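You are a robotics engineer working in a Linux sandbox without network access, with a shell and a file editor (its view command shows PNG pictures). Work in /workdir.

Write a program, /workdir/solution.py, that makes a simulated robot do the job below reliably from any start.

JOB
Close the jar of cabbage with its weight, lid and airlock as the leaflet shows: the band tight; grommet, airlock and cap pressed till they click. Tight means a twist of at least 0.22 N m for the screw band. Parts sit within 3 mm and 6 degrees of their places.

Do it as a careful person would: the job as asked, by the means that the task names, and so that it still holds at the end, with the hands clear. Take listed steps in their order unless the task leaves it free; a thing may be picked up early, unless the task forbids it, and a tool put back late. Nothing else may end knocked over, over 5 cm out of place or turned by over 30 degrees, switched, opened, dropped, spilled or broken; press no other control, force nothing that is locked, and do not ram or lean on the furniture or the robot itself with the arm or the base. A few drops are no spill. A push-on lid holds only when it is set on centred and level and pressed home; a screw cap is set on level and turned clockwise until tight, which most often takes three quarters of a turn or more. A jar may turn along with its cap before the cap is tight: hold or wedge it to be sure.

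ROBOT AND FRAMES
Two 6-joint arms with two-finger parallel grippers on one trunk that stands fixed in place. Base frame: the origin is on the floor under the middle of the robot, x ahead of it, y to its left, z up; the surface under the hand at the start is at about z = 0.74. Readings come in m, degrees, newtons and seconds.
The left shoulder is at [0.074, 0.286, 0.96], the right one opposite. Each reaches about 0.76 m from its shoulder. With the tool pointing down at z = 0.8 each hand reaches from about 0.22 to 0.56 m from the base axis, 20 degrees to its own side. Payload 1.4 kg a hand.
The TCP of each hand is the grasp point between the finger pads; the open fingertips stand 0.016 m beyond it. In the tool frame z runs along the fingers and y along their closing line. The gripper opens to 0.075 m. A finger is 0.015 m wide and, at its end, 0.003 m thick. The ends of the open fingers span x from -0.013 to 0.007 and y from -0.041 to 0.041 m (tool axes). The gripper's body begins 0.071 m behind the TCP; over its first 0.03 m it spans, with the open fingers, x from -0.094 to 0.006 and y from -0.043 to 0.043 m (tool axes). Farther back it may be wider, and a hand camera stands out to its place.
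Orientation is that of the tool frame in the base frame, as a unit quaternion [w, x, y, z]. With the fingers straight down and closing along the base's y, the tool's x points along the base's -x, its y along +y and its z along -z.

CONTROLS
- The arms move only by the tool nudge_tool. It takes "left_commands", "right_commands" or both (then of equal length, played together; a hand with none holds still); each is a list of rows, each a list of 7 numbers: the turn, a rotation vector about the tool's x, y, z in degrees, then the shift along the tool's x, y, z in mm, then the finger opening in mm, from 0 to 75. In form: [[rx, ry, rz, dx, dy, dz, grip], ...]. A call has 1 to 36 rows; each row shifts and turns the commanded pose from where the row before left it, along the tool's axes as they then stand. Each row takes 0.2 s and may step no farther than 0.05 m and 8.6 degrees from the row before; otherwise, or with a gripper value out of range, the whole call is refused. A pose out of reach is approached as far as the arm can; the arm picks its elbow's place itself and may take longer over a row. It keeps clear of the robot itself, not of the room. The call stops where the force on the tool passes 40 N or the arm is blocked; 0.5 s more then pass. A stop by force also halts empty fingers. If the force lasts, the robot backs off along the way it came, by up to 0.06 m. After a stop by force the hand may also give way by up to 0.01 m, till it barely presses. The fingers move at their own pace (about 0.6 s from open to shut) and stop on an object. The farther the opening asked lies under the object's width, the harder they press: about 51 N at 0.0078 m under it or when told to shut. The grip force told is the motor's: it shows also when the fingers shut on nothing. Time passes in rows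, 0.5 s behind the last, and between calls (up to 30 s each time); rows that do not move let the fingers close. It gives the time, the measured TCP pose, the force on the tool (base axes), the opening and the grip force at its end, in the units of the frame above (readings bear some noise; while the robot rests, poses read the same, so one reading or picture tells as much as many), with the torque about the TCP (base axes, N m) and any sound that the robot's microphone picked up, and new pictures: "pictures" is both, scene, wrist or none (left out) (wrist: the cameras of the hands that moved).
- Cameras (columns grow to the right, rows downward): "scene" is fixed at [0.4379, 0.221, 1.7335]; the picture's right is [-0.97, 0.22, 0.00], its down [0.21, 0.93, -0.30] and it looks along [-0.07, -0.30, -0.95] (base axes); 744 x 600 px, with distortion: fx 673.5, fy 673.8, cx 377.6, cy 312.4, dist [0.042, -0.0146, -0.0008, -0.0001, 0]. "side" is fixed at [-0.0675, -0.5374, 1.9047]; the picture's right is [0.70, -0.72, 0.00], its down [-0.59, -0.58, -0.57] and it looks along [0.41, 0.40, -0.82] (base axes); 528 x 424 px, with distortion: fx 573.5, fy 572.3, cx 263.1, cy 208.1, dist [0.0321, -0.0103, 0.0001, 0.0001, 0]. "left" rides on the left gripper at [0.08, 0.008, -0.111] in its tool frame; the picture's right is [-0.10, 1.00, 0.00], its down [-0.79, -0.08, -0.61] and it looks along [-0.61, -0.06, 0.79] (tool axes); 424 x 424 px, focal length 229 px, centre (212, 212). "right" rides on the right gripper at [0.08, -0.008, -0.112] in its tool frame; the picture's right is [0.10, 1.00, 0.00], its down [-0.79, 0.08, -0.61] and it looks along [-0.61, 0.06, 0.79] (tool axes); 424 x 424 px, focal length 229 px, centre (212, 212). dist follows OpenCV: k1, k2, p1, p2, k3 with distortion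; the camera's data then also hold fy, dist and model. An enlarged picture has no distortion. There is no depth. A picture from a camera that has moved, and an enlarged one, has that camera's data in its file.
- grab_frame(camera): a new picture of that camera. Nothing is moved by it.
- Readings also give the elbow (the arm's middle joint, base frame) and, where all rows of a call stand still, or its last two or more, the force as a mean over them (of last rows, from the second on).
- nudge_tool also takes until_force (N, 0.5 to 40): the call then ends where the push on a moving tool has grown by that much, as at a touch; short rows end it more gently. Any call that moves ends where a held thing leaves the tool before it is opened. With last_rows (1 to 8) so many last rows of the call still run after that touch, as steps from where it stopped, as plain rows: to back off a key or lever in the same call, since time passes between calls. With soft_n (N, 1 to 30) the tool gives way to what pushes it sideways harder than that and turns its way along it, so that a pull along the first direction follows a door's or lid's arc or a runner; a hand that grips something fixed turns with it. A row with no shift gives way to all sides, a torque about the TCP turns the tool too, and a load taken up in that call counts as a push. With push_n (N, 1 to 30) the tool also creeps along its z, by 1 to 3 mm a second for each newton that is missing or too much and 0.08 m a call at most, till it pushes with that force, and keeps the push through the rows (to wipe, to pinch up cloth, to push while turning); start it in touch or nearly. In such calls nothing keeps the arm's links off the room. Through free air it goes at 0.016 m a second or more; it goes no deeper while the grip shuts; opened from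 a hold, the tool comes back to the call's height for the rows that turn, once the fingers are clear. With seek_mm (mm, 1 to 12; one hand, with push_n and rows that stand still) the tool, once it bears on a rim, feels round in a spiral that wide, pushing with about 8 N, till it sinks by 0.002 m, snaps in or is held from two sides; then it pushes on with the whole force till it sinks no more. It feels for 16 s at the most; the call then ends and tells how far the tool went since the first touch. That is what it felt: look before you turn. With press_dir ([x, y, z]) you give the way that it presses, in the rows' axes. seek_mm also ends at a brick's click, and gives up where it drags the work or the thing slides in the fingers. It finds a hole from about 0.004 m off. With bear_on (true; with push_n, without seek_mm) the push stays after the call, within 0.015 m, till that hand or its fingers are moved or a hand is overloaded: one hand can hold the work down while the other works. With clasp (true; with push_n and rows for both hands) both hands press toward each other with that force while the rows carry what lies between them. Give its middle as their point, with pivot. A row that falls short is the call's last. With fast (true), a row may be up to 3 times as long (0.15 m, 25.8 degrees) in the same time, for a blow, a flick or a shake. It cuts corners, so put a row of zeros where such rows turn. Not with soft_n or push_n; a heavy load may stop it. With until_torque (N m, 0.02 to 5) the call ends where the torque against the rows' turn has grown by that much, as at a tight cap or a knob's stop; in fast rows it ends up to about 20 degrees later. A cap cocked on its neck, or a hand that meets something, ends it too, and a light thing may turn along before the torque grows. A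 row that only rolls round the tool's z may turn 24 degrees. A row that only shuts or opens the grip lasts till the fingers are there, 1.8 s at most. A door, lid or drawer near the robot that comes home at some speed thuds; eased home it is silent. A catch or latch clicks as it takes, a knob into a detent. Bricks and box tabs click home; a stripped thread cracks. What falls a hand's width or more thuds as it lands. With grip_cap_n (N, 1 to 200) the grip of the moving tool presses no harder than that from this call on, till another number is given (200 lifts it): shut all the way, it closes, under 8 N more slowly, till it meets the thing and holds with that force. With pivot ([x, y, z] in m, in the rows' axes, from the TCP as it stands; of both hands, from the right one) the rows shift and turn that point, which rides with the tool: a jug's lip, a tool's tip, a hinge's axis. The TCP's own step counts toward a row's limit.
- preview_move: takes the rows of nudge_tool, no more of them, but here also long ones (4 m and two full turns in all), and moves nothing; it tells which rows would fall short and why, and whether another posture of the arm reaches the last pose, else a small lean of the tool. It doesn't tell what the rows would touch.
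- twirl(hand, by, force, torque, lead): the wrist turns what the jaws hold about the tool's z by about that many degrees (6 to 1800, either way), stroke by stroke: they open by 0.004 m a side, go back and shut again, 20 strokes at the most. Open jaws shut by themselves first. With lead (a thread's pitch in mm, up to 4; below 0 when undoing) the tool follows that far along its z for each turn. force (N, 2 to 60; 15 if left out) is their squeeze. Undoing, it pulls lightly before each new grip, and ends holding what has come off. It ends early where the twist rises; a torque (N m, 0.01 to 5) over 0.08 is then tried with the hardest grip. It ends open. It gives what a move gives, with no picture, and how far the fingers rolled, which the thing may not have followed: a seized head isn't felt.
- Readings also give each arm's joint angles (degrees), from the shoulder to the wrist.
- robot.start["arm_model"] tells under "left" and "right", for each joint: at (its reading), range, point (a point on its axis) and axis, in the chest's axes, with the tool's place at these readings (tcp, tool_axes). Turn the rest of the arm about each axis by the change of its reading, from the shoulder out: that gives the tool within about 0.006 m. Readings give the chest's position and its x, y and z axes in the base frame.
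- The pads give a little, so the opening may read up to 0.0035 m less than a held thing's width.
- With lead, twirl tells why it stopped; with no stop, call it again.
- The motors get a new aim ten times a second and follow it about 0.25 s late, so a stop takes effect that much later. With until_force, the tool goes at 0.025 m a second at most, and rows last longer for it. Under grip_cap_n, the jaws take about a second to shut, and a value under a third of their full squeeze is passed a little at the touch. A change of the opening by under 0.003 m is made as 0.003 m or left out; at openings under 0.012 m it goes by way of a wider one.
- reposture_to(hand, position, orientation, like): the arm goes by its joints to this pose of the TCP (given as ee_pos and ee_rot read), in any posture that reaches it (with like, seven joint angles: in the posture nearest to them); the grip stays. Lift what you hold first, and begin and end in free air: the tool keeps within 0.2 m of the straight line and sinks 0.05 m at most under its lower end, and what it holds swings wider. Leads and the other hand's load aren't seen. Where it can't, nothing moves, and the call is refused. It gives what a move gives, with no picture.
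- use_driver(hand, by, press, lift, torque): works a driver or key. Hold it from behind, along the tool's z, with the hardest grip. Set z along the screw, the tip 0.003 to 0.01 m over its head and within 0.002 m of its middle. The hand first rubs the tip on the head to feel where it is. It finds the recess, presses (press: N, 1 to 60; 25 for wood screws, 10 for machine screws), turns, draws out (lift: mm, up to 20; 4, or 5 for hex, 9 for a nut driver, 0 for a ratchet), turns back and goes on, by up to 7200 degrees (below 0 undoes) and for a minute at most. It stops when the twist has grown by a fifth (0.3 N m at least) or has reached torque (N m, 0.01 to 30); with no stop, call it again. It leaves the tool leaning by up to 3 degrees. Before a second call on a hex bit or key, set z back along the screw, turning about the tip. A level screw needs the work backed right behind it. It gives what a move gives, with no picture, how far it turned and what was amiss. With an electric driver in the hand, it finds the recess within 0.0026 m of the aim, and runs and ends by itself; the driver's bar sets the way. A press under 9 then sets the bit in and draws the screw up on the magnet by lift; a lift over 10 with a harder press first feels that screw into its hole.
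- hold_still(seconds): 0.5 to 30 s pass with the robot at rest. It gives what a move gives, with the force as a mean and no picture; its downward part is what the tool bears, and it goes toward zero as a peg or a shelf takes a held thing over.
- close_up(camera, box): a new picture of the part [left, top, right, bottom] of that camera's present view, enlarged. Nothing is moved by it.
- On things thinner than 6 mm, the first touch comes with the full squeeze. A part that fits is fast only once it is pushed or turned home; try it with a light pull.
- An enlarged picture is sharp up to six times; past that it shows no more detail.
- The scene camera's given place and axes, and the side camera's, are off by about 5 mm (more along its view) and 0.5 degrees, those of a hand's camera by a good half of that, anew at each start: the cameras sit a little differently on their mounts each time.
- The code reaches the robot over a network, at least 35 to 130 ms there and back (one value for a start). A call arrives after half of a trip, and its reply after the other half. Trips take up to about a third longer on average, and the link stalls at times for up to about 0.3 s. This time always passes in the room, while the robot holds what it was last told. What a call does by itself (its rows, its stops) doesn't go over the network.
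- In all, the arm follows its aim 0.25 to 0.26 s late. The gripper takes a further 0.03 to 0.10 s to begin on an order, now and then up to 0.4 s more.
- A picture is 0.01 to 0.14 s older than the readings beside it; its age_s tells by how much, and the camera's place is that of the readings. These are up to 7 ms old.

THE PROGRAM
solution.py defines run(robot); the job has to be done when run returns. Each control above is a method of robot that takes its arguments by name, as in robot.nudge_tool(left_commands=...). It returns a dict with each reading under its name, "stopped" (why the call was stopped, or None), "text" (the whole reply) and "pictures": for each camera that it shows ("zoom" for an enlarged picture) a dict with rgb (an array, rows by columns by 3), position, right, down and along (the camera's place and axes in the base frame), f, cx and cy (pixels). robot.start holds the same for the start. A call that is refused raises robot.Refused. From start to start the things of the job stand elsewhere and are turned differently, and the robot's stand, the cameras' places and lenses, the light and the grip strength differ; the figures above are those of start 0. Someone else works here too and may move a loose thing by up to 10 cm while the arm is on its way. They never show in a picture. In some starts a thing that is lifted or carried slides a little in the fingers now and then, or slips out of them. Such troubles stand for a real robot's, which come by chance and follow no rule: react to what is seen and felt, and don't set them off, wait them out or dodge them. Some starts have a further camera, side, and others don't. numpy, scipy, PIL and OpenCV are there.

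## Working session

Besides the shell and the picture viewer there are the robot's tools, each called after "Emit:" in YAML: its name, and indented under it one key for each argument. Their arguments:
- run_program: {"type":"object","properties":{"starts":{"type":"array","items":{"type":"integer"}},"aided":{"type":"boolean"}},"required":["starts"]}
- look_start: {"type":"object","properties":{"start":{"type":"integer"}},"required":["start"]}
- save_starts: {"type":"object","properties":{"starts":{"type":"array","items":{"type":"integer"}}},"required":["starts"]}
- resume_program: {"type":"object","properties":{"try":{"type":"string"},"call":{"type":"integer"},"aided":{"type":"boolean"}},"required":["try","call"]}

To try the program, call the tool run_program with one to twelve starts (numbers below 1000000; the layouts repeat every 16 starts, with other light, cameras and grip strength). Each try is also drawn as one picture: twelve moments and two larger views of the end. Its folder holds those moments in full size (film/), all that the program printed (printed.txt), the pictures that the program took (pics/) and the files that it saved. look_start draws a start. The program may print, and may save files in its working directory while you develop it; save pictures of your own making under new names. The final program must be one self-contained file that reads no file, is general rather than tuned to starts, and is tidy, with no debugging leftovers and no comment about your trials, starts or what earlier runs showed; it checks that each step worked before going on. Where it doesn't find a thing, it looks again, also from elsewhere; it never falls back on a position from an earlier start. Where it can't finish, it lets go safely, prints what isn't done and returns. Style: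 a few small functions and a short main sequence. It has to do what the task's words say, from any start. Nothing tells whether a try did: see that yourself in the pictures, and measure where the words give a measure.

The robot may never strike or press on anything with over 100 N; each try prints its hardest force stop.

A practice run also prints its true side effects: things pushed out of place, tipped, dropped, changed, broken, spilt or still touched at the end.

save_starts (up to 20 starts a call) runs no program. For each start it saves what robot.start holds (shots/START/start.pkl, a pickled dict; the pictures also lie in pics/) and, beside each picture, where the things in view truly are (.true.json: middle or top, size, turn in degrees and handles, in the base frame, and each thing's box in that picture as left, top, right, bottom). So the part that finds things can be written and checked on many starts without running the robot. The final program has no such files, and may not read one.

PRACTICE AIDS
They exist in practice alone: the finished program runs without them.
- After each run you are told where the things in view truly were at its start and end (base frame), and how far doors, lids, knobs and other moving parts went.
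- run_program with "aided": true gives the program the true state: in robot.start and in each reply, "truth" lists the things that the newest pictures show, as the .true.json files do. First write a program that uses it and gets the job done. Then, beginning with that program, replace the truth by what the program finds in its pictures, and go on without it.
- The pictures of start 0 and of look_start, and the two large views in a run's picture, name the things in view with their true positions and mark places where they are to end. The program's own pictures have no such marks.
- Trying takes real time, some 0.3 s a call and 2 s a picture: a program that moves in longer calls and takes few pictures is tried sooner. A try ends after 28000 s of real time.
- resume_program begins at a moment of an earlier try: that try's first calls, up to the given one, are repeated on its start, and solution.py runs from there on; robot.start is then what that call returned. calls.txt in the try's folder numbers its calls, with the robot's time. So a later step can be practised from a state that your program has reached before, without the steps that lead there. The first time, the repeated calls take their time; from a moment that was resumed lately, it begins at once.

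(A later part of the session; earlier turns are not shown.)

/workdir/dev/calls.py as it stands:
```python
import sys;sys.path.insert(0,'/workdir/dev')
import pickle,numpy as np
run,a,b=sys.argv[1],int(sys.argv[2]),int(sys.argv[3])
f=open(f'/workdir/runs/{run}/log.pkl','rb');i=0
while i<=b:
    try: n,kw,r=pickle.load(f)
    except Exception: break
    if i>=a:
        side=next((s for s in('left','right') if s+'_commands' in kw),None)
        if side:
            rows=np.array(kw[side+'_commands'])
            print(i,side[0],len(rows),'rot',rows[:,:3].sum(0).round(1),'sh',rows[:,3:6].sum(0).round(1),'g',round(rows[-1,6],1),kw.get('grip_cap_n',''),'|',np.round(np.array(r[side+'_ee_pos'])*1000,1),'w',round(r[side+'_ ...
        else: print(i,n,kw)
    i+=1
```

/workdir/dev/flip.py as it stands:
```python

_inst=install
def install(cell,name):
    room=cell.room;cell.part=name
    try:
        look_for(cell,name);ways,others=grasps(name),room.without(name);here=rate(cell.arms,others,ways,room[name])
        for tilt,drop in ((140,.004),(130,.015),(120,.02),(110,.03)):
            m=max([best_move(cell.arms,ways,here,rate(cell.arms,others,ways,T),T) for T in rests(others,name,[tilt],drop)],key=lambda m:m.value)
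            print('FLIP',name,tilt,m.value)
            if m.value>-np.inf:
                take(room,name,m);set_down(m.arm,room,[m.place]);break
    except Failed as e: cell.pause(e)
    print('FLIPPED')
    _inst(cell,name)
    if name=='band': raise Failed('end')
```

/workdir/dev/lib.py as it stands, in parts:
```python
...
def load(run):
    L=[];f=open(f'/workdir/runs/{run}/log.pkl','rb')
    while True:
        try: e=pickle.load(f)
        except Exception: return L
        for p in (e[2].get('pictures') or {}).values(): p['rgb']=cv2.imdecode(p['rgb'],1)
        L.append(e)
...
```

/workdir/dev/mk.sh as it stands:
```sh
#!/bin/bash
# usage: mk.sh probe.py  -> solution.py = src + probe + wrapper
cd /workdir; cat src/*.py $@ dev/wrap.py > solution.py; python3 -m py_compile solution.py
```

```bash
cd /workdir && grep -v 'register\|measure' runs/058_start151/out.txt | cut -c1-190 | head -60; grep draw_along runs/058_start151/bear.txt | cut -c1-150 | head -40
```

```text
===== grommet 444 cpu 0
  [445] jar 0.61 [-1.21 -0.17] [0.402, 0.017, 0.821] -67.0 0
grommet: the right arm was stopped: out of reach
  [454] jar 0.6 [-0.02 -0.  ] [0.402, 0.017, 0.821] -67.0 0
grommet: the grommet is not seen on the jar
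  [467] recognise grommet 1 sh 0.88 ev 2.3 riv 0.7 t90 [ 0.24 -0.05]
  [471] recognise grommet 2 sh 0.84 ev 4.3 riv 1.2 t90 [ 0.24 -0.05]
  [471] located grommet [-159.9  -65.7    2.2] t90 TRUE [-160.  -65.    2.] t90
  [471] NO PLAN
  [471] pressing left lean 18 most 10
  [476] aim grommet 0.89 [-160.7  -66.     3. ] t90 TRUE [-160.  -65.    2.] t90
  [489] lowered, left 15.8 [ 0.   1.4 15.8  0.1  0.1  0.2]
  [500] jar 0.6 [0.01 0.01] [0.402, 0.017, 0.821] -67.0 0
  [505] recognise grommet 2 sh 0.83 ev 4.3 riv -0.6 t90 [ 0.25 -0.04]
  [505] located grommet [-157.   -50.5    1.6] t90 TRUE [-157.  -50.    2.] t90
  [505] NO PLAN
  [505] pressing left lean 18 most 10
  [510] aim grommet 0.87 [-157.1  -50.5    2.5] t90 TRUE [-157.  -50.    2.] t90
  [526] lowered, left 16.1 [-0.1  0.6 16.1  0.2  0.2  0.1]
  [536] jar 0.6 [-0.01  0.  ] [0.402, 0.017, 0.821] -67.0 0
  [541] recognise grommet 2 sh 0.86 ev 4.4 riv 0.2 t90 [ 0.25 -0.03]
  [541] located grommet [-155.   -43.7    2.2] t90 TRUE [-156.  -43.    2.] t90
  [541] NO PLAN
  [541] pressing left lean 18 most 10
  [546] aim grommet 0.9 [-155.7  -43.6    2.6] t90 TRUE [-156.  -43.    2.] t90
  [560] lowered, left 15.3 [-0.6 -0.6 15.3 -0.1  0.1  0.1]
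  [569] jar 0.59 [-0.   -0.01] [0.402, 0.017, 0.821] -67.0 0
  [575] recognise grommet 2 sh 0.81 ev 3.6 riv 0.1 t90 [ 0.25 -0.02]
  [575] located grommet [-150.9  -33.2    2.2] t90 TRUE [-151.  -33.    2.] t90
  [575] NO PLAN
  [575] pressing left lean 18 most 10
  [578] aim grommet 0.81 [-151.6  -31.6    3.9] t90 TRUE [-151.  -33.    2.] t90
  [597] lowered, left 16.4 [-0.2 -0.1 16.4  0.1  0.2 -0. ]
  [608] jar 0.6 [0.   0.01] [0.402, 0.017, 0.821] -67.0 0
  [614] recognise grommet 2 sh 0.72 ev 3.7 riv -0.4 t90 [ 0.26 -0.01]
  [614] located grommet [-147.2  -23.6    2.1] t90 TRUE [-148.  -23.    2.] t90
  [614] NO PLAN
  [614] pressing left lean 18 most 10
  [617] aim grommet 0.86 [-147.9  -21.4    4.2] t90 TRUE [-148.  -23.    2.] t90
  [634] lowered, left 15.7 [-0.8  0.  15.7  0.1  0.2  0. ]
  [648] jar 0.6 [-0. -0.] [0.402, 0.017, 0.821] -67.0 0
  [654] recognise grommet 2 sh 0.76 ev 3.8 riv 0.1 t90 [0.26 0.  ]
  [654] located grommet [-142.1  -11.1    1.9] t90 TRUE [-143.  -11.    2.] t90
  [654] NO PLAN
  [654] pressing left lean 18 most 10
  [657] aim grommet 0.89 [-142.9   -8.2    4.2] t90 TRUE [-143.  -11.    2.] t90
  [673] lowered, left 16.4 [-0.4 -0.2 16.4  0.2  0.2 -0. ]
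  [688] jar 0.6 [0.01 0.01] [0.402, 0.017, 0.821] -67.0 0
  [694] recognise grommet 2 sh 0.85 ev 4.6 riv 0.8 t180 [ 0.27 -0.  ]
  [694] located grommet [-132.2  -15.    -0.1] t180 TRUE [-131.  -16.   -0.] t180
  [694] NO PLAN
  [694] pressing left lean 17 most 10
  [700] aim grommet 0.89 [-133.6  -13.1    2.1] t180 TRUE [-131.  -16.   -0.] t180
  [717] lowered, left 16.1 [ 1.1  0.9 16.1  0.4 -0.4 -0. ]
  [730] jar 0.6 [-0.01 -0.  ] [0.402, 0.017, 0.821] -67.0 0
  [736] recognise grommet 2 sh 0.73 ev 4.0 riv 0.4 t90 [ 0.27 -0.01]
  [736] located grommet [-134.9  -25.     2. ] t90 TRUE [-135.  -24.    2.] t90
  [736] plan right lean 78 w 21.0 [ -3.43 -10.57   9.68] value 1.16 None
  [742] aim grommet 0.85 [-135.8  -27.1    2.4] t91 TRUE [-135.  -24.    2.] t90
  [751] took grommet width 15.2 6.8
490 draw_along 3.5 True [-2.2  4.1 -0.3  0.7  0.3  0.3] [-1.5, 2.1, 5.3] [-0.01, 0.06, -0.06] 0.0 
491 draw_along 3.5 True [-2.   3.9 -0.2  1.   0.4  0.2] [-1.0, 1.5, 4.8] [0.02, -0.01, 0.01] 0.0 
492 draw_along 3.5 True [-1.9  4.5 -0.3  1.   0.5  0.2] [-1.0, 1.5, 5.1] [0.07, -0.03, -0.01] 0.0 
493 draw_along 3.5 True [-1.4  2.3 -0.3  0.7  0.7  0.2] [-1.6, 0.5, 5.1] [0.07, 0.01, 0.02] 0.0 
494 draw_along 3.5 True [-2.   2.  -8.3  0.7  0.6  0.2] [0.5, -0.5, 1.0] [0.02, 0.04, -0.02] 0.0 
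495 draw_along 3 True [-2.5  4.8 -6.   1.1  0.3 -0. ] [-0.2, 0.3, 0.3] [0.03, -0.01, -0.03] 0.0 
527 draw_along 3.5 True [-2.3  4.1  0.1  0.7  0.3 -0.1] [-1.6, 1.8, 4.6] [0.0, 0.0, 0.01] 0.0 
528 draw_along 3.5 True [-2.6  2.1  0.4  0.7  0.5  0.2] [-0.3, 0.6, 5.0] [0.03, -0.01, -0.04] 0.0 
529 draw_along 3.5 True [-2.5 -1.8  0.1 -0.1  0.8  0.1] [-1.2, -0.7, 1.6] [0.02, 0.04, 0.05] 0.0 
530 draw_along 3.5 True [-3.6  3.7 -7.4  0.7  0.8  0.1] [-1.1, 1.5, 0.5] [-0.01, 0.03, 0.04] 0.0 
531 draw_along 3 True [-1.7  1.8 -3.7  0.4  0.4  0. ] [-1.8, 1.5, -0.2] [-0.02, 0.0, 0.01] 0.0 
561 draw_along 3.5 True [-2.   4.2 -0.   0.5  0.3 -0.1] [0.1, 2.7, 4.7] [-0.04, -0.03, 0.01] 0.0 
562 draw_along 3.5 True [-0.9  2.9  0.2  0.6  0.7 -0. ] [-1.1, 0.3, 3.3] [0.04, 0.02, 0.04] 0.0 
563 draw_along 3.5 True [ -4.9   5.3 -10.1   1.3   1.1  -0.3] [-1.5, 0.3, 1.6] [0.0, 0.02, 0.02] 0.0 
564 draw_along 3 True [-1.2  3.6 -4.9  0.5  0.3  0. ] [-1.7, 1.6, 4.3] [0.0, 0.03, 0.02] 0.0 
598 draw_along 3.5 True [-3.   3.2  0.2  0.4  0.3  0. ] [-1.4, 1.2, 2.9] [0.01, 0.01, 0.01] 0.0 
599 draw_along 3.5 True [-3.1  3.1  0.4  0.9  0.6  0.1] [-1.4, 1.4, 2.4] [0.01, -0.01, -0.02] 0.0 
600 draw_along 3.5 True [-3.5  2.6  0.4  0.6  0.8  0.1] [-1.1, 2.0, 3.7] [0.06, 0.0, 0.02] 0.0 
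601 draw_along 3.5 True [-2.3 -0.  -0.5  0.3  0.8 -0. ] [-1.7, 0.7, 1.9] [0.02, -0.03, 0.04] 0.0 
602 draw_along 3.5 True [-0.7 -0.8 -5.2 -0.1  0.2 -0.2] [-1.1, 0.8, -0.3] [-0.02, 0.01, 0.02] 0.0 
603 draw_along 3 True [-2.1  2.5 -2.4  0.4  0.2  0. ] [-0.1, 0.0, 1.0] [-0.01, 0.0, -0.02] 0.0 
635 draw_along 3.5 True [-2.7  3.6  0.3  0.5  0.3 -0.1] [-0.8, 0.7, 4.3] [0.01, -0.02, 0.03] 0.0 
636 draw_along 3.5 True [-2.9  3.6  0.5  0.8  0.6 -0.1] [-1.5, 0.9, 3.7] [-0.01, -0.01, 0.03] 0.0 
637 draw_along 3.5 True [-2.9  3.6  0.8  1.   0.7  0. ] [-1.4, 1.3, 3.6] [0.01, -0.02, 0.03] 0.0 
638 draw_along 3.5 True [-3.   3.8  1.   1.1  0.8  0. ] [-1.7, 0.1, 4.2] [0.03, -0.01, 0.02] 0.0 
639 draw_along 3.5 True [-3.   2.8 -0.2  1.   1.  -0.1] [-0.7, 2.0, 6.6] [0.04, 0.0, -0.02] 0.0 
640 draw_along 3.5 True [-3.7  2.4 -0.4  0.9  1.1  0.1] [-2.0, 2.2, 6.7] [0.05, 0.01, 0.0] 0.0 
641 draw_along 3.5 True [-4.8  0.7 -0.5  0.2  1.5  0. ] [-2.0, 0.5, 5.0] [0.02, 0.05, 0.03] 0.0 
642 draw_along 3.5 True [ 0.8  0.2 -7.9  0.5 -0.1 -0. ] [-0.6, 1.2, 0.7] [0.03, 0.05, 0.02] 0.0 
643 draw_along 3 True [-2.2  2.5 -2.9  0.7  0.4 -0.2] [0.5, -0.7, 0.3] [0.01, 0.03, -0.03] 0.0 
674 draw_along 3.5 True [-3.4  2.3  0.3  0.4  0.3  0.2] [-1.6, 2.5, 3.7] [0.02, 0.01, 0.0] 0.0 
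675 draw_along 3.5 True [-3.9  2.2  0.3  0.8  0.5 -0. ] [-1.0, 1.4, 4.2] [-0.01, -0.02, 0.07] 0.0 
676 draw_along 3.5 True [-3.6  2.1  0.   0.9  0.7 -0.2] [-2.3, 1.6, 5.0] [-0.02, 0.02, 0.03] 0.0 
677 draw_along 3.5 True [-3.9  2.2  0.3  0.8  1.1  0.1] [-1.3, 0.3, 3.6] [0.03, 0.06, 0.04] 0.0 
678 draw_along 3.5 True [-3.8  2.3  0.2  0.8  1.1  0.1] [-0.4, 1.7, 4.1] [0.01, 0.05, 0.01] 0.0 
679 draw_along 3.5 True [-3.5  2.   0.1  0.7  1.2 -0.2] [-0.4, 1.9, 3.7] [0.03, 0.02, 0.02] 0.0 
680 draw_along 3.5 True [-3.4  1.9  0.1  0.7  1.3 -0.1] [-2.9, 1.6, 5.5] [0.03, 0.04, 0.02] 0.0 
681 draw_along 3.5 True [ 1.4 -1.2  1.   0.1  0.5  0.2] [-1.9, 1.1, 5.1] [0.04, 0.07, 0.06] 0.0 
682 draw_along 3.5 True [ 6.  -2.8 -5.1 -0.4 -1.1  0.1] [0.0, -0.5, 0.2] [0.0, 0.0, 0.0] 0.0 
683 draw_along 3 True [-1.   0.2 -2.   0.3  0.2 -0.2] [0.9, 0.9, 1.8] [0.02, 0.01, 0.03] 0.0 
```

```bash
cd /workdir && ls runs | tail -3 && cat dev/resume.txt; grep -v 'register\|measure' runs/058_start151/out.txt | cut -c1-150 | tail -12; python3 dev/calls.py 058_start151 1 10 | cut -c1-220
```

```text
056_start158
057_start151
058_start151
056_start151 grommet grommet
  [736] plan right lean 78 w 21.0 [ -3.43 -10.57   9.68] value 1.16 None
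  [742] aim grommet 0.85 [-135.8  -27.1    2.4] t91 TRUE [-135.  -24.    2.] t90
  [751] took grommet width 15.2 6.8
  [811] lowered, left 1.0 [ 0.7  0.5  1.  -0.1 -0.   0.1]
  [816] INSPECT grommet [0.3 9.2 0.5] TRUE [  0.  -1. 170.] t0
  [816] pressing left lean 18 most 34
  [849] lowered, left 7.9 [-0.6  0.4  7.9  0.   0.   0.1]
  [855]  snap
  [862] jar 0.72 [0.   0.01] [0.402, 0.017, 0.821] -67.0 0
  [867] INSPECT grommet [0.1 8.  0.8] TRUE [  0.  -1. 170.] t0
the jar is closed
calls 869 cpu 466
1 close_up {'camera': 'scene', 'box': [269, 278, 461, 470]}
2 close_up {'camera': 'scene', 'box': [0, 0, 744, 600]}
3 l 36 rot [ 74.7 -18.3  92.7] sh [  11.7 -682.3  121.9] g 75.0  | [332.5  60.9 976.6] w 74.2 0.1 [0.5, 1.4, 0.2]  
4 r 32 rot [-83.6 -12.2 -97.7] sh [ 36.5 591.5 106.7] g 75.0  | [ 158.9 -366.9  922.3] w 74.9 0.1 [-0.3, -2.3, -0.4]  
5 l 1 rot [-0.2 -0.5  0. ] sh [ 0.6 -2.   1.6] g 75.0  | [332.2  58.8 975.6] w 74.2 0.1 [1.7, -0.5, 0.8]  
6 r 1 rot [-0.  0.  0.] sh [0. 0. 0.] g 75.0  | [ 158.9 -366.8  922.3] w 74.9 0.0 [-1.2, -0.9, 0.6]  
7 l 36 rot [-75.2  19.1 -92.1] sh [  18.9  682.  -148.4] g 75.0  | [ 104.8  558.7 1078.6] w 74.2 0.0 [0.6, -0.1, -0.4]  
8 l 1 rot [-0.4 -0.1  0.2] sh [-5.7 -0.9 -5.9] g 75.0  | [ 104.6  561.  1086.4] w 74.2 0.0 [-0.5, -0.9, -1.8]  
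9 r 19 rot [ 58.4 -38.4  26.7] sh [-162.   -93.3 -199. ] g 75.0  | [ 106.5 -555.6 1084. ] w 74.9 0.0 [-0.1, -0.1, 0.4]  
10 close_up {'camera': 'scene', 'box': [269, 278, 461, 469]}
```

```bash
cd /workdir && python3 - <<'E'
import pickle
f=open('runs/058_start151/log.pkl','rb')
for i in range(5):
    n,kw,r=pickle.load(f)
    if i in(0,4): print(i,r['text'][:700],'\n')
E
sed -n 462,474p runs/058_start151/calls.txt
```

```text
0 clock: 680.4
left_ee_pos: [0.1047, 0.5586, 1.0795]
left_ee_rot: [0.197, -0.622, 0.74, 0.163]
left_force: [-0.1, -0.5, 0.6]
left_ft_torque: [-0.05, -0.02, -0.02]
left_width: 0.0742
left_grip_force: 0.0
left_joint angles: [-80.4, -15.7, 0.0, 97.1, 69.0, 89.7, -0.2]
left_elbow: [0.0509, 0.2491, 1.2141]
right_ee_pos: [0.1139, -0.3998, 0.8798]
right_ee_rot: [0.075, 0.44, 0.82, 0.359]
right_force: [0.5, 0.5, 0.4]
right_ft_torque: [0.02, 0.01, 0.0]
right_width: 0.0086
right_grip_force: 0.0
right_joint angles: [-88.1, 11.4, 0.0, 133.2, 70.1, 62.8, -40.3]
right_elbow: [0.0619, -0.3722, 1.2189]
right hand out of reach, approached as far as the arm can: row 25 (row 25: the arm would meet the robot's bo 

4 clock: 690.8
left_ee_pos: [0.3324, 0.0608, 0.9764]
left_ee_rot: [0.387, 0.31, 0.857, -0.137]
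left_force: [1.6, 1.2, 0.8]
left_ft_torque: [0.0, 0.02, -0.02]
left_width: 0.0742
left_grip_force: 0.1
left_joint angles: [42.1, -12.2, 0.0, 127.3, 16.4, 92.0, 1.4]
left_elbow: [0.0329, 0.3241, 1.2181]
right_ee_pos: [0.1589, -0.3669, 0.9223]
right_ee_rot: [0.164, 0.34, 0.835, 0.4]
right_force: [-0.3, -2.3, -0.4]
right_ft_torque: [0.01, 0.02, 0.03]
right_width: 0.0749
right_grip_force: 0.1
right_joint angles: [-78.2, 0.9, 0.0, 135.6, 78.1, 49.7, -47.0]
right_elbow: [0.0649, -0.324, 1.224]
right hand out of reach, approached as far as the arm can: row 6 (row 6: the arm would meet the robot's body; shor 

462 667.3 s nudge_tool
463 669.0 s nudge_tool
464 673.3 s nudge_tool
465 674.0 s nudge_tool
466 674.8 s nudge_tool
467 680.4 s nudge_tool
468 680.4 s close_up
469 680.7 s close_up
470 688.5 s nudge_tool
471 690.8 s nudge_tool
472 691.6 s nudge_tool
473 692.4 s nudge_tool
474 700.1 s nudge_tool
```

```bash
cd /workdir && rm dev/resume.txt; grep -l "draw_along" runs/056*/bear.txt; grep -h "===== ring\|===== bell" runs/056_start14[789]/out.txt; for r in runs/056*; do echo $r $(grep "INSPECT bell" $r/out.txt | sed 's/.*bell//' | tr '\n' ' '); done; cat dev/p21.py | head -40
```

```text
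runs/056_start147/bear.txt
runs/056_start150/bear.txt
runs/056_start151/bear.txt
runs/056_start152/bear.txt
runs/056_start154/bear.txt
===== ring 105 cpu 36
===== bell 692 cpu 142
===== ring 113 cpu 41
===== bell 936 cpu 182
===== ring 148 cpu 35
===== bell 743 cpu 141
runs/056_start147 [ 2.1 27.5 0.8] TRUE [ -1. 2. 199.] t0 [ 1.3 27.2 0.9] TRUE [ -1. 1. 199.] t0
runs/056_start148 [ 0.6 27. 0.4] TRUE [ 0. 1. 199.] t0
runs/056_start149 [ 1.4 27.1 0.6] TRUE [ 1. 1. 199.] t0
runs/056_start150 [ 3. 27. 1.5] TRUE [ 1. 1. 199.] t2 [ 1.7 27.1 0.8] TRUE [ 1. 1. 199.] t0
runs/056_start151
runs/056_start152 [ 2.4 27.1 0.2] TRUE [ -2. -2. 199.] t0 [ 1.5 27.3 0.5] TRUE [ -2. -1. 199.] t0
runs/056_start153 [ 0.1 27.1 1.2] TRUE [ 0. 1. 199.] t0
runs/056_start154 [ 3.3 26.9 1.2] TRUE [ 2. 2. 199.] t3 [ 2.5 27.1 0.5] TRUE [ 1. 2. 199.] t0 [ 2.7 27.1 1.1] TRUE [ 0. 3. 199.] t0 [ 0.3 27.1 0.9] TRUE [ -1. 0. 199.] t0
runs/056_start155 [ 0.7 26.9 0.7] TRUE [ 0. -1. 199.] t0
runs/056_start156 [ 0.6 27.1 0.7] TRUE [ -2. -1. 199.] t0
runs/056_start157 [ 0.3 27. 0.1] TRUE [ 0. -1. 199.] t0
runs/056_start158 [ 1.3 27.1 0.6] TRUE [ -1. 1. 199.] t0


def install(cell, name):
    room = cell.room
    for k in range(4):
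        gather(cell)
        inspect(cell, 'bell', 27, 0.018 if k else 0.006)
        print('top off', ((mouth(room, 'bell') - mouth(room, 'body'))[:2] / MM))
        if norm((mouth(room, 'bell') - mouth(room, 'body'))[:2]) < 1.5 * MM or k == 3: break
        centre_bell(cell)
```

```bash
cd /workdir && grep -h "===== bell" runs/056_start154/out.txt; echo "056_start154 bell" > dev/resume.txt; dev/mk.sh; echo ok
```

```text
===== bell 868 cpu 197
ok
```

Emit:
resume_program:
  try: "056_start154"
  call: 868
  aided: true

```text
start 154: the program ran to its end; ended at 1877 s after 401 calls; force stops 0; side effects: none; picture: runs/059_start154/film.png
truly, at the start (base frame, m): fermenting jar middle [0.491, 0.033, 0.821], turned 24.0 degrees; clay weight middle [0.485, 0.172, 0.768], turned -84.0 degrees; sealing ring middle [0.454, 0.286, 0.762], turned -164.0 degrees; pierced lid middle [0.393, 0.163, 0.766], turned -84.0 degrees; float bell middle [0.434, -0.144, 0.774], turned 45.0 degrees; screw band middle [0.384, 0.254, 0.768], turned -84.0 degrees; rubber grommet middle [0.394, -0.124, 0.758], turned -90.0 degrees; airlock body middle [0.493, -0.26, 0.757], turned -99.0 degrees; airlock cap middle [0.372, -0.19, 0.764], turned 33.0 degrees; lid board middle [0.434, 0.213, 0.749], turned -84.0 degrees; airlock board middle [0.43, -0.16, 0.749], turned -90.0 degrees
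truly, at the end (base frame, m): fermenting jar middle [0.493, 0.035, 0.821], turned 10.0 degrees; clay weight middle [0.493, 0.035, 0.888], turned -110.0 degrees; sealing ring middle [0.493, 0.035, 0.901], turned 158.0 degrees; pierced lid middle [0.493, 0.035, 0.909], turned -99.0 degrees; float bell middle [0.493, 0.037, 0.955], turned 72.0 degrees; screw band middle [0.493, 0.035, 0.9], turned 15.0 degrees; rubber grommet middle [0.493, 0.035, 0.918], turned -74.0 degrees; airlock body middle [0.493, 0.035, 0.949], turned -133.0 degrees; airlock cap middle [0.493, 0.035, 0.984], turned 57.0 degrees
```

```bash
cd /workdir && grep -v 'register\|measure' runs/059_start154/out.txt | cut -c1-150 | tail -32; grep 'draw_along\|centre_bell' runs/059_start154/bear.txt | cut -c1-120 | head -40
```

```text
===== bell 868 cpu 1
  [873] jar 0.72 [0.09 0.03] [0.493, 0.035, 0.821] 10.0 0
  [878] recognise bell 2 sh 0.92 ev 3.7 riv 0.5 t0 [ 0.43 -0.15]
  [878] located bell [ -60.7 -178.3   17.6] t0 TRUE [ -60. -178.   18.] t0
  [878] plan left lean 36 w 22.0 [-3.1   3.44 23.22] value 1.64 None
  [883] aim bell 0.79 [ -57.7 -181.4   16.6] t0 TRUE [ -60. -178.   18.] t0
  [894] took bell width 20.9 13.4
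  [965] lowered, left -3.2 [ 1.1 -0.5 -3.2  0.3  0.8  0.1]
  [1022] INSPECT bell [ 2.1 26.9  0.6] TRUE [  0.   2. 199.] t0
  [1022] pressing left lean 32 most 21
  [1090] jar 0.72 [0.05 0.01] [0.493, 0.035, 0.821] 10.0 0
  [1096] INSPECT bell [ 2.4 27.2  0.9] TRUE [  0.   3. 199.] t0
  [1096] pressing left lean 32 most 21
  [1136] jar 0.71 [-0.01 -0.06] [0.493, 0.035, 0.821] 10.0 0
  [1142] INSPECT bell [ 1.8 27.1  0.5] TRUE [  0.   2. 199.] t0
===== cap 1142 cpu 54
  [1146] jar 0.72 [0.04 0.02] [0.493, 0.035, 0.821] 10.0 0
  [1151] recognise cap 2 sh 0.78 ev 3.2 riv 2.1 t0 [ 0.37 -0.2 ]
  [1154] recognise cap 3 sh 0.84 ev 4.9 riv 3.3 t0 [ 0.37 -0.2 ]
  [1154] located cap [-123.1 -224.2   18.4] t0 TRUE [-122. -224.   18.] t0
  [1154] plan left lean 36 w 41.0 [-1.43  2.48 13.74] value 1.99 None
  [1159] aim cap 0.81 [-121.9 -227.4   17.7] t0 TRUE [-122. -224.   18.] t0
  [1173] took cap width 40.2 14.3
  [1204] lowered, left -0.7 [-0.   0.  -0.7  0.2  0.5  0.1]
  [1209] INSPECT cap [ 0.2 67.3  0.5] TRUE [  0.   0. 239.] t0
  [1209] pressing left lean 43 most 25
  [1245] lowered, left 7.4 [-0.9  1.1  7.4  0.1 -0.  -0.2]
  [1253]  snap
  [1260] jar 0.69 [-0.28 -0.  ] [0.493, 0.035, 0.821] 10.0 0
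  [1266] INSPECT cap [ 0.1 65.9  0.3] TRUE [  0.   0. 238.] t0
the jar is closed
calls 1269 cpu 87
1065 centre_bell 0.5 True [-1.   0.5  2.4  0.5  0.1 -0. ] [-2.4, 1.6, -1.2] [-0.02, -0.01, -0.02] 0.0 
1066 centre_bell 1.0 True [-1.1  1.8  2.1  0.5  0.2  0.1] [1.7, -0.7, 0.4] [0.02, 0.01, -0.03] 0.0 
1067 centre_bell 1.5 True [-1.3  1.6  0.8  0.5  0.2 -0. ] [2.1, -1.8, 1.9] [0.02, 0.0, 0.02] 0.0 
1068 centre_bell 2.0 True [-0.9  2.5  0.5  0.5  0.2  0.1] [1.5, -0.4, 2.6] [0.02, -0.02, 0.0] 0.0 
1069 draw_along 3.5 True [ 0.1  1.7  0.2  0.1 -0.   0.1] [2.9, -1.3, 3.3] [-0.01, 0.02, -0.03] 0.0 
1070 draw_along 3.5 True [-0.   1.5 -0.2  0.1 -0.   0.1] [0.4, 0.3, 2.7] [-0.03, 0.0, -0.01] 0.0 
1071 draw_along 3.5 True [-0.2  1.2 -0.   0.1 -0.2  0.2] [0.2, 0.4, 3.8] [-0.04, 0.03, 0.03] 0.0 
1072 draw_along 3.5 True [-0.3  1.2 -0.1  0.1 -0.2  0.2] [0.2, -0.6, 2.8] [-0.01, -0.04, 0.0] 0.0 
1073 draw_along 3.5 True [-0.2  1.2 -0.1  0.1 -0.2  0.2] [-0.2, -0.2, 1.9] [-0.02, -0.03, -0.01] 0.0 
1074 draw_along 3.5 True [-0.4  1.1 -0.3  0.3 -0.1  0.1] [-0.9, 0.8, 2.1] [-0.01, -0.04, -0.01] 0.0 
1075 draw_along 3.5 True [-0.2  1.5 -0.   0.1 -0.2  0.1] [0.7, -0.2, 1.9] [-0.02, 0.01, 0.05] 0.0 
1076 draw_along 3.5 True [-0.5  0.8 -0.3  0.2 -0.1  0.1] [0.8, 0.5, 1.7] [-0.01, -0.04, 0.01] 0.0 
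1077 draw_along 3.5 True [-0.5  0.7 -0.3  0.3 -0.1  0.1] [-0.4, 0.4, 1.3] [0.01, 0.0, 0.0] 0.0 
1078 draw_along 3.5 True [-0.6  0.7 -0.3  0.3 -0.1  0.1] [-0.5, 2.0, 2.2] [-0.05, 0.03, 0.0] 0.0 
1079 draw_along 3.5 True [-0.6  0.7 -0.3  0.3 -0.1  0.1] [-0.6, 0.6, 1.8] [-0.02, -0.02, 0.0] 0.0 
1080 draw_along 3.5 True [-0.6  0.6 -0.1  0.1 -0.2  0.1] [1.2, -0.1, 2.1] [0.0, 0.0, 0.0] 0.0 
1081 draw_along 3.5 True [-0.5  0.6 -0.3  0.2 -0.1  0.1] [-1.5, 1.4, 0.9] [0.0, 0.03, -0.03] 0.0 
1082 draw_along 3.5 True [-0.5  0.6 -0.2  0.2 -0.1  0.1] [-1.9, 0.9, 0.7] [-0.05, -0.05, -0.01] 0.0 
1083 draw_along 3.5 True [-0.5  0.6 -0.2  0.2 -0.2  0.1] [-0.5, 1.3, 0.4] [0.01, -0.02, 0.03] 0.0 
1084 draw_along 3.5 True [-0.5  0.2 -0.2  0.3 -0.   0.1] [-1.2, 1.6, 0.4] [-0.02, -0.02, -0.03] 0.0 
1085 draw_along 3 True [ 0.3  1.2  0.3  0.2 -0.1  0.1] [2.0, -1.7, 3.7] [0.0, 0.03, 0.0] 0.0 
1119 centre_bell 0.5 True [-0.3  0.2  1.2  0.3  0.  -0.1] [1.4, -1.9, 1.6] [0.0, 0.02, -0.03] 0.0 
1120 centre_bell 1.0 True [-0.1  0.4  0.8  0.4 -0.2  0.1] [0.7, -0.4, 0.9] [0.0, 0.01, 0.02] 0.0 
1121 centre_bell 1.5 True [ 0.   1.   0.5  0.3 -0.2  0.2] [-0.9, 0.2, 1.6] [0.02, -0.02, 0.01] 0.0 
1122 draw_along 3.5 True [-1.3  2.7 -0.1  0.2  0.1 -0.2] [-0.5, -0.3, 1.1] [-0.01, -0.01, 0.0] 0.0 
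1123 draw_along 3.5 True [-1.3  2.6 -0.2  0.2  0.1 -0.2] [-1.8, 2.4, 1.0] [-0.01, -0.02, -0.02] 0.0 
1124 draw_along 3.5 True [-1.2  2.3  0.   0.4  0.1 -0.1] [1.3, 0.8, 2.8] [-0.04, 0.0, -0.01] 0.0 
1125 draw_along 3.5 True [-1.2  2.  -0.4  0.5  0.1  0. ] [-1.7, 1.5, 2.4] [-0.03, -0.02, -0.03] 0.0 
1126 draw_along 3.5 True [-1.1  1.9 -0.4  0.4  0.1 -0.1] [-1.1, 0.9, 2.6] [0.02, 0.02, -0.03] 0.0 
1127 draw_along 3.5 True [-1.1  1.9 -0.4  0.5  0.  -0.1] [-0.1, 0.8, 2.4] [-0.05, 0.03, -0.02] 0.0 
1128 draw_along 3.5 True [-1.   1.6 -0.5  0.5  0.1  0. ] [-0.8, 1.6, 2.6] [0.02, 0.0, -0.01] 0.0 
1129 draw_along 3.5 True [-0.9  1.5 -0.5  0.5  0.1  0. ] [-1.6, 1.7, 2.4] [0.04, 0.0, -0.02] 0.0 
1130 draw_along 3.5 True [-0.9  1.  -0.3  0.5  0.1  0.1] [-1.6, 2.5, 1.8] [0.01, -0.04, 0.0] 0.0 
1131 draw_along 3.5 True [-0.2  0.4 -0.6  0.5  0.1  0.1] [-2.7, 1.9, 1.0] [0.02, -0.03, 0.02] 0.0 
1132 draw_along 3 True [-0.7  1.8  0.5  0.3 -0.1  0.1] [-0.5, 1.1, 1.4] [-0.03, 0.0, 0.0] 0.0 
```

```bash
cd /workdir && echo "056_start147 ring ring" > dev/resume.txt; sed -e "s/def install(cell,name):/def install(cell,name):\n    if name!='ring': return/" dev/flip.py > dev/flipr.py; dev/mk.sh dev/flipr.py; echo ok
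```

```text
ok
```

Emit:
resume_program:
  try: "056_start147"
  call: 105
  aided: true

```text
start 147: the program ran to its end; ended at 381 s after 97 calls; force stops 0; side effects: none; picture: runs/060_start147/film.png
truly, at the start (base frame, m): fermenting jar middle [0.417, -0.059, 0.821], turned 156.0 degrees; clay weight middle [0.401, 0.056, 0.768], turned -164.0 degrees; sealing ring middle [0.425, 0.173, 0.762], turned -88.0 degrees; pierced lid middle [0.336, 0.078, 0.766], turned -88.0 degrees; float bell middle [0.511, -0.255, 0.756], turned -114.0 degrees; screw band middle [0.309, 0.223, 0.762], turned 56.0 degrees; rubber grommet middle [0.412, -0.177, 0.748], turned 91.0 degrees; airlock body middle [0.535, -0.396, 0.757], turned 15.0 degrees; airlock cap middle [0.355, -0.312, 0.759], turned -153.0 degrees; airlock board middle [0.43, -0.26, 0.749], turned -90.0 degrees; lid board middle [0.381, 0.126, 0.749], turned -88.0 degrees
truly, at the end (base frame, m): fermenting jar middle [0.417, -0.059, 0.821], turned 156.0 degrees; clay weight middle [0.416, -0.06, 0.888], turned -176.0 degrees; sealing ring middle [0.417, -0.059, 0.901], turned 118.0 degrees; pierced lid middle [0.336, 0.078, 0.766], turned -88.0 degrees; float bell middle [0.511, -0.255, 0.756], turned -114.0 degrees; screw band middle [0.309, 0.223, 0.762], turned 56.0 degrees; rubber grommet middle [0.412, -0.177, 0.748], turned 91.0 degrees; airlock body middle [0.535, -0.396, 0.757], turned 15.0 degrees; airlock cap middle [0.355, -0.312, 0.759], turned -153.0 degrees
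```

```bash
cd /workdir && grep -v 'register\|measure' runs/060_start147/out.txt | cut -c1-170 | head -60
```

```text
===== ring 105 cpu 1
  [109] jar 0.52 [-0.03 -0.11] [0.417, -0.059, 0.821] 156.0 0
  [114] recognise ring 2 sh 0.84 ev 5.5 riv 2.4 t0 [0.43 0.17]
  [114] located ring [ 10.8 233.   18.7] t0 TRUE [  8. 232.  18.] t0
FLIP ring 140 -inf
FLIP ring 130 -inf
FLIP ring 120 -inf
FLIP ring 110 1.176820010699611
  [117] aim ring 0.85 [ 10.3 235.3  18.4] t0 TRUE [  8. 232.  18.] t0
  [129] took ring width 6.1 16.3
  [139] lowered, left -1.3 [-0.7  0.1 -1.3  0.1  0.2  0.2]
FLIPPED
  [144] jar 0.52 [-0.01  0.  ] [0.417, -0.059, 0.821] 156.0 0
  [149] recognise ring 2 sh 0.35 ev -0.5 riv -1.7 t1 [0.42 0.15]
  [152] recognise ring 1 sh 0.79 ev 2.7 riv 1.6 t0 [0.43 0.13]
  [156] recognise ring 2 sh 0.85 ev 5.5 riv 2.2 t0 [0.43 0.13]
  [156] located ring [  8.1 187.7  18.7] t0 TRUE [  6. 187.  18.] t0
  [156] plan left lean 24 w 7.0 [-11.51 -19.5   16.23] value 1.56 None
  [159] aim ring 0.85 [  7.9 187.9  18.3] t0 TRUE [  6. 187.  18.] t0
  [166] took ring width 6.1 18.4
  [194] lowered, left -2.0 [-0.9  0.3 -2.   0.1 -0.   0.1]
  [199] INSPECT ring [  0.  157.1   0.6] TRUE [  0.   0. 156.] t0
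the jar is closed
calls 202 cpu 116
```

```bash
cd /workdir && sed -i 's/((140,.004),(130,.015),(120,.02),(110,.03))/((150,.06),(140,.06),(130,.06),(120,.07))/' dev/flipr.py; dev/mk.sh dev/flipr.py; echo ok
```

```text
ok
```

Emit:
resume_program:
  try: "056_start147"
  call: 105
  aided: true

```text
start 147: the program ran to its end; ended at 833 s after 280 calls; force stops 0; side effects: none; picture: runs/061_start147/film.png
truly, at the start (base frame, m): fermenting jar middle [0.417, -0.059, 0.821], turned 156.0 degrees; clay weight middle [0.401, 0.056, 0.768], turned -164.0 degrees; sealing ring middle [0.425, 0.173, 0.762], turned -88.0 degrees; pierced lid middle [0.336, 0.078, 0.766], turned -88.0 degrees; float bell middle [0.511, -0.255, 0.756], turned -114.0 degrees; screw band middle [0.309, 0.223, 0.762], turned 56.0 degrees; rubber grommet middle [0.412, -0.177, 0.748], turned 91.0 degrees; airlock body middle [0.535, -0.396, 0.757], turned 15.0 degrees; airlock cap middle [0.355, -0.312, 0.759], turned -153.0 degrees; airlock board middle [0.43, -0.26, 0.749], turned -90.0 degrees; lid board middle [0.381, 0.126, 0.749], turned -88.0 degrees
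truly, at the end (base frame, m): fermenting jar middle [0.417, -0.059, 0.821], turned 156.0 degrees; clay weight middle [0.416, -0.06, 0.888], turned -176.0 degrees; sealing ring middle [0.417, -0.06, 0.901], turned 131.0 degrees; pierced lid middle [0.336, 0.078, 0.766], turned -88.0 degrees; float bell middle [0.511, -0.255, 0.756], turned -114.0 degrees; screw band middle [0.309, 0.223, 0.762], turned 56.0 degrees; rubber grommet middle [0.412, -0.177, 0.748], turned 91.0 degrees; airlock body middle [0.535, -0.396, 0.757], turned 15.0 degrees; airlock cap middle [0.355, -0.312, 0.759], turned -153.0 degrees
```

```bash
cd /workdir && grep -v 'register\|measure' runs/061_start147/out.txt | cut -c1-170 | head -60
```

```text
===== ring 105 cpu 0
  [109] jar 0.51 [ 0.03 -0.12] [0.417, -0.059, 0.821] 156.0 0
  [114] recognise ring 2 sh 0.84 ev 5.5 riv 2.3 t0 [0.43 0.17]
  [114] located ring [ 10.8 233.   18.7] t0 TRUE [  8. 232.  18.] t0
FLIP ring 150 -inf
FLIP ring 140 -inf
FLIP ring 130 0.6903252742671397
  [117] aim ring 0.85 [  9.8 234.3  18.7] t0 TRUE [  8. 232.  18.] t0
  [132] took ring width 5.9 16.4
  [144] lowered, left -1.7 [-0.7  0.8 -1.7  0.2  0.1  0.2]
FLIPPED
  [148]  thud
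  [149] jar 0.51 [-0.    0.02] [0.417, -0.059, 0.821] 156.0 0
  [154] recognise ring 2 sh 0.12 ev -1.4 riv -1.5 t108 [0.39 0.18]
  [157] recognise ring 1 sh 0.79 ev 2.8 riv 1.4 t0 [0.38 0.32]
  [161] recognise ring 2 sh 0.83 ev 5.4 riv 1.9 t0 [0.38 0.32]
  [161] located ring [-43.5 385.7   0.6] t0 TRUE [-48. 384.  -0.] t0
  [161] plan left lean 24 w 7.0 [ -2.58 -22.5   16.23] value 1.56 None
  [164] aim ring 0.85 [-44.8 386.5   0.9] t0 TRUE [-48. 384.  -0.] t0
  [171] took ring width 5.8 15.6
  [204] lowered, left -0.7 [-1.6  1.9 -0.7  0.4  0.3 -0. ]
  [209] INSPECT ring [  2.2 160.6   5.9] TRUE [ -1.   2. 160.] t6
ring: the ring sits askew
  [215] jar 0.62 [-0.82  0.28] [0.417, -0.059, 0.821] 156.0 0
ring: the ring is not seen on the jar
  [228] recognise ring 1 sh 0.30 ev -0.0 riv -0.1 t105 [ 0.36 -0.27]
  [229] recognise ring 1 sh 0.28 ev -0.1 riv -1.0 t105 [ 0.38 -0.22]
  [233] recognise ring 2 sh 0.11 ev -1.2 riv -1.6 t75 [ 0.36 -0.26]
  [238] recognise ring 2 sh 0.16 ev -1.0 riv -1.1 t75 [ 0.36 -0.23]
  [241] recognise ring 1 sh 0.33 ev 0.1 riv -0.2 t168 [0.4  0.17]
  [242] recognise ring 1 sh 0.41 ev 0.1 riv 0.0 t127 [ 0.39 -0.34]
  [243] recognise ring 1 sh 0.34 ev 0.1 riv -0.0 t28 [0.32 0.19]
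  [244] recognise ring 1 sh 0.33 ev 0.2 riv 0.1 t0 [0.34 0.07]
  [245] recognise ring 1 sh 0.31 ev 0.0 riv 0.0 t135 [ 0.35 -0.31]
  [250] recognise ring 2 sh 0.40 ev 1.5 riv 0.1 t0 [0.35 0.08]
  [256] recognise ring 2 sh 0.86 ev -0.7 riv -1.1 t114 [0.39 0.2 ]
  [261] recognise ring 2 sh 0.42 ev -1.3 riv -1.6 t41 [ 0.37 -0.36]
  [265] recognise ring 1 sh 0.38 ev 0.2 riv 0.1 t65 [0.42 0.23]
  [266] recognise ring 1 sh 0.35 ev 0.1 riv 0.0 t78 [0.29 0.18]
  [271] recognise ring 2 sh 0.07 ev -1.5 riv -1.7 t72 [0.44 0.22]
  [276] recognise ring 2 sh 0.26 ev -1.4 riv -1.7 t63 [0.28 0.2 ]
  [279] recognise ring 1 sh 0.35 ev 0.1 riv 0.0 t103 [0.3  0.16]
  [280] recognise ring 1 sh 0.27 ev -0.1 riv -0.2 t74 [0.35 0.22]
  [281] recognise ring 1 sh 0.26 ev -0.2 riv -0.3 t72 [0.29 0.14]
  [282] recognise ring 1 sh 0.32 ev 0.0 riv -1.1 t103 [0.31 0.14]
  [283] recognise ring 1 sh 0.34 ev 0.0 riv 0.0 t77 [0.29 0.11]
  [288] recognise ring 2 sh 0.36 ev -1.1 riv -1.2 t78 [0.29 0.18]
  [293] recognise ring 2 sh 0.33 ev -0.7 riv -0.8 t73 [0.27 0.12]
  [297] recognise ring 1 sh 0.25 ev -0.3 riv -0.3 t0 [ 0.36 -0.31]
  [298] recognise ring 1 sh 0.38 ev 0.2 riv 0.1 t119 [ 0.42 -0.19]
  [303] recognise ring 2 sh 0.36 ev -0.8 riv -0.9 t120 [ 0.4  -0.18]
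  [306] recognise ring 1 sh 0.41 ev 0.1 riv -0.2 t115 [0.35 0.03]
  [307] recognise ring 1 sh 0.35 ev 0.0 riv 0.0 t127 [ 0.39 -0.3 ]
  [308] recognise ring 1 sh 0.44 ev 0.1 riv 0.1 t65 [0.38 0.02]
  [309] recognise ring 1 sh 0.39 ev 0.1 riv 0.0 t65 [0.38 0.02]
  [315] recognise ring 2 sh 0.25 ev -0.1 riv -0.6 t81 [0.38 0.03]
  [322] recognise ring 2 sh 0.24 ev -0.4 riv -1.2 t81 [0.36 0.03]
ring: the ring was not found
  [327] jar 0.41 [ 0.45 -0.34] [0.417, -0.059, 0.821] 156.0 0
  [329] jar 0.42 [ 0.54 -0.32] [0.417, -0.059, 0.821] 156.0 0
```

```bash
cd /workdir && awk -F'[][]' '($2>=190 && $2<=224) || $2>=326 || $2==""' runs/061_start147/out.txt | cut -c1-170 | tail -42; awk '$1>=195 && $1<=205' runs/061_start147/bear.txt | cut -c1-130
```

```text
  [204] lowered, left -0.7 [-1.6  1.9 -0.7  0.4  0.3 -0. ]
  [208] register left 0.48 [-0.   1.1  0.7] elbow 64
  [209] register right 0.43 [ 0.5  0.5 -0.3] elbow 137
  [209]   measure ring [0.87, 0.83] moved [-0.4  2.2  3.6  5.6  1.8] at [ -0.4   2.2 160.7] t6 TRUE [ -1.   2. 160.] t6
  [209] INSPECT ring [  2.2 160.6   5.9] TRUE [ -1.   2. 160.] t6
ring: the ring sits askew
  [215] jar 0.62 [-0.82  0.28] [0.417, -0.059, 0.821] 156.0 0
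  [220] register left 0.48 [-0.4  0.5 -0.4] elbow 116
  [221] register right 0.4 [ 1.4 -1.1 -0. ] elbow 117
  [221]   measure ring [0.29, 0.54] moved [-0.4  0.2  1.1  3.3  1.8] at [ -0.4   0.2 158.2] t4 TRUE [ -1.   2. 160.] t6
ring: the ring is not seen on the jar
ring: the ring was not found
  [327] jar 0.41 [ 0.45 -0.34] [0.417, -0.059, 0.821] 156.0 0
  [329] jar 0.42 [ 0.54 -0.32] [0.417, -0.059, 0.821] 156.0 0
  [330] jar 0.38 [-0.75  1.71] [0.417, -0.059, 0.821] 156.0 0
  [331] jar 0.42 [ 0.27 -0.22] [0.417, -0.059, 0.821] 156.0 0
  [332] jar 0.39 [-0.31  0.57] [0.417, -0.059, 0.821] 156.0 0
  [337] register left 0.46 [-1.3 -0.6 -2.2] elbow 109
  [338] register right 0.36 [-1.8 -0.2 -0.3] elbow 95
  [338]   measure ring [0.57, 0.85] moved [0.  0.6 2.5 6.  1.7] at [  0.    0.6 159.6] t6 TRUE [ -1.   2. 160.] t6
  [338] INSPECT ring [  0.6 159.5   6.3] TRUE [ -1.   2. 160.] t6
  [338] plan right lean 12 w 7.0 [-10.69  19.87  16.71] value 1.68 None
  [342] register right 0.47 [-0.4 -2.6  0.3] elbow 68
  [342] aim ring 0.56 [  0.    0.6 159.6] t6 TRUE [ -1.   2. 160.] t6
  [353] took ring width 8.2 8.9
  [355] register right 0.48 [0.1 1.1 0.9] elbow 69
  [357] register right 0.48 [-0.1  0.2  0.1] elbow 69
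  [358] register left 0.59 [0.1 1.3 1.8] elbow 115
  [358]   measure ring [0.83, 0.77] moved [ 0.5  0.9  2.8 -6.8 -1.3] at [ -2.9   0.8 181.4] t7 TRUE [ -4.   1. 180.] t6
  [365] register right 0.51 [-1.2  1.6 -0.1] elbow 77
  [366] register left 0.57 [-0.2  0.5  0.2] elbow 115
  [366]   measure ring [0.82, 0.86] moved [ 0.1 -0.  -0.2  0.2  0.2] at [ -0.8   1.3 166.4] t0 TRUE [ -1.   2. 166.] t1
  [369] register right 0.52 [ 0.   0.5 -0.2] elbow 77
  [370] register left 0.56 [-0.1 -0.   0. ] elbow 115
  [370]   measure ring [0.83, 0.86] moved [-0.1 -0.   0.1  0.3  0.1] at [ -0.5   0.4 166.2] t1 TRUE [ -1.   0. 166.] t1
  [377] lowered, left -0.1 [ 0.2 -0.3 -0.1  0.3 -0.2 -0. ]
  [381] register left 0.64 [ 0.9 -3.3 -2. ] elbow 115
  [382] register right 0.51 [-0.4  0.5 -0.3] elbow 72
  [382]   measure ring [0.88, 0.78] moved [-0.1 -0.2  0.   0.1  0.1] at [ -0.1  -0.2 157.1] t0 TRUE [  0.  -1. 156.] t0
  [382] INSPECT ring [  0.2 157.    0.2] TRUE [  0.  -1. 156.] t0
the jar is closed
calls 385 cpu 217
196 lower 0 True [ 1.   1.   8.2 -0.2 -0.3  0. ] [1.6, -0.9, 0.1] [-0.03, -0.01, 0.0] 5.8 
197 lower 1 True [ 0.5  2.5  6.1  0.1 -0.1  0.1] [-0.2, -0.7, 1.0] [0.06, 0.02, 0.0] 5.8 
198 lower 1 True [-0.5  1.6  5.7  0.2 -0.  -0.1] [0.6, 0.4, 0.3] [0.01, -0.01, 0.0] 5.8 
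199 lower 2 True [-2.4  2.2  3.2  0.5  0.2 -0.1] [1.6, -1.4, 0.1] [0.03, 0.04, -0.02] 5.8 
200 lower 2 True [-2.5  2.8  2.   0.7  0.3 -0.1] [-0.8, 1.4, -0.4] [0.01, 0.04, -0.04] 5.8 
201 lower 2 True [-1.9  2.2  1.9  0.5  0.2 -0.1] [-1.0, 1.4, -0.5] [0.01, -0.01, 0.04] 5.8 
202 lower 3 True [-1.7  2.2  0.9  0.5  0.2 -0. ] [-1.4, 0.9, -0.4] [0.03, -0.01, -0.03] 5.8 
203 lower 4 True [-2.1  1.9 -1.2  0.5  0.2 -0.1] [-2.1, 1.8, 0.6] [0.01, 0.0, -0.01] 5.8 
204 lower 2.0 True [-1.6  1.9 -0.7  0.4  0.3 -0. ] [-0.5, 1.4, 0.0] [0.0, 0.02, -0.01] 5.8 
```

```bash
cd /workdir && rm -f dev/resume.txt; mkdir -p bak/src_062 && cp src/*.py bak/src_062/ && dev/mk.sh
```

```text
(no output)
```

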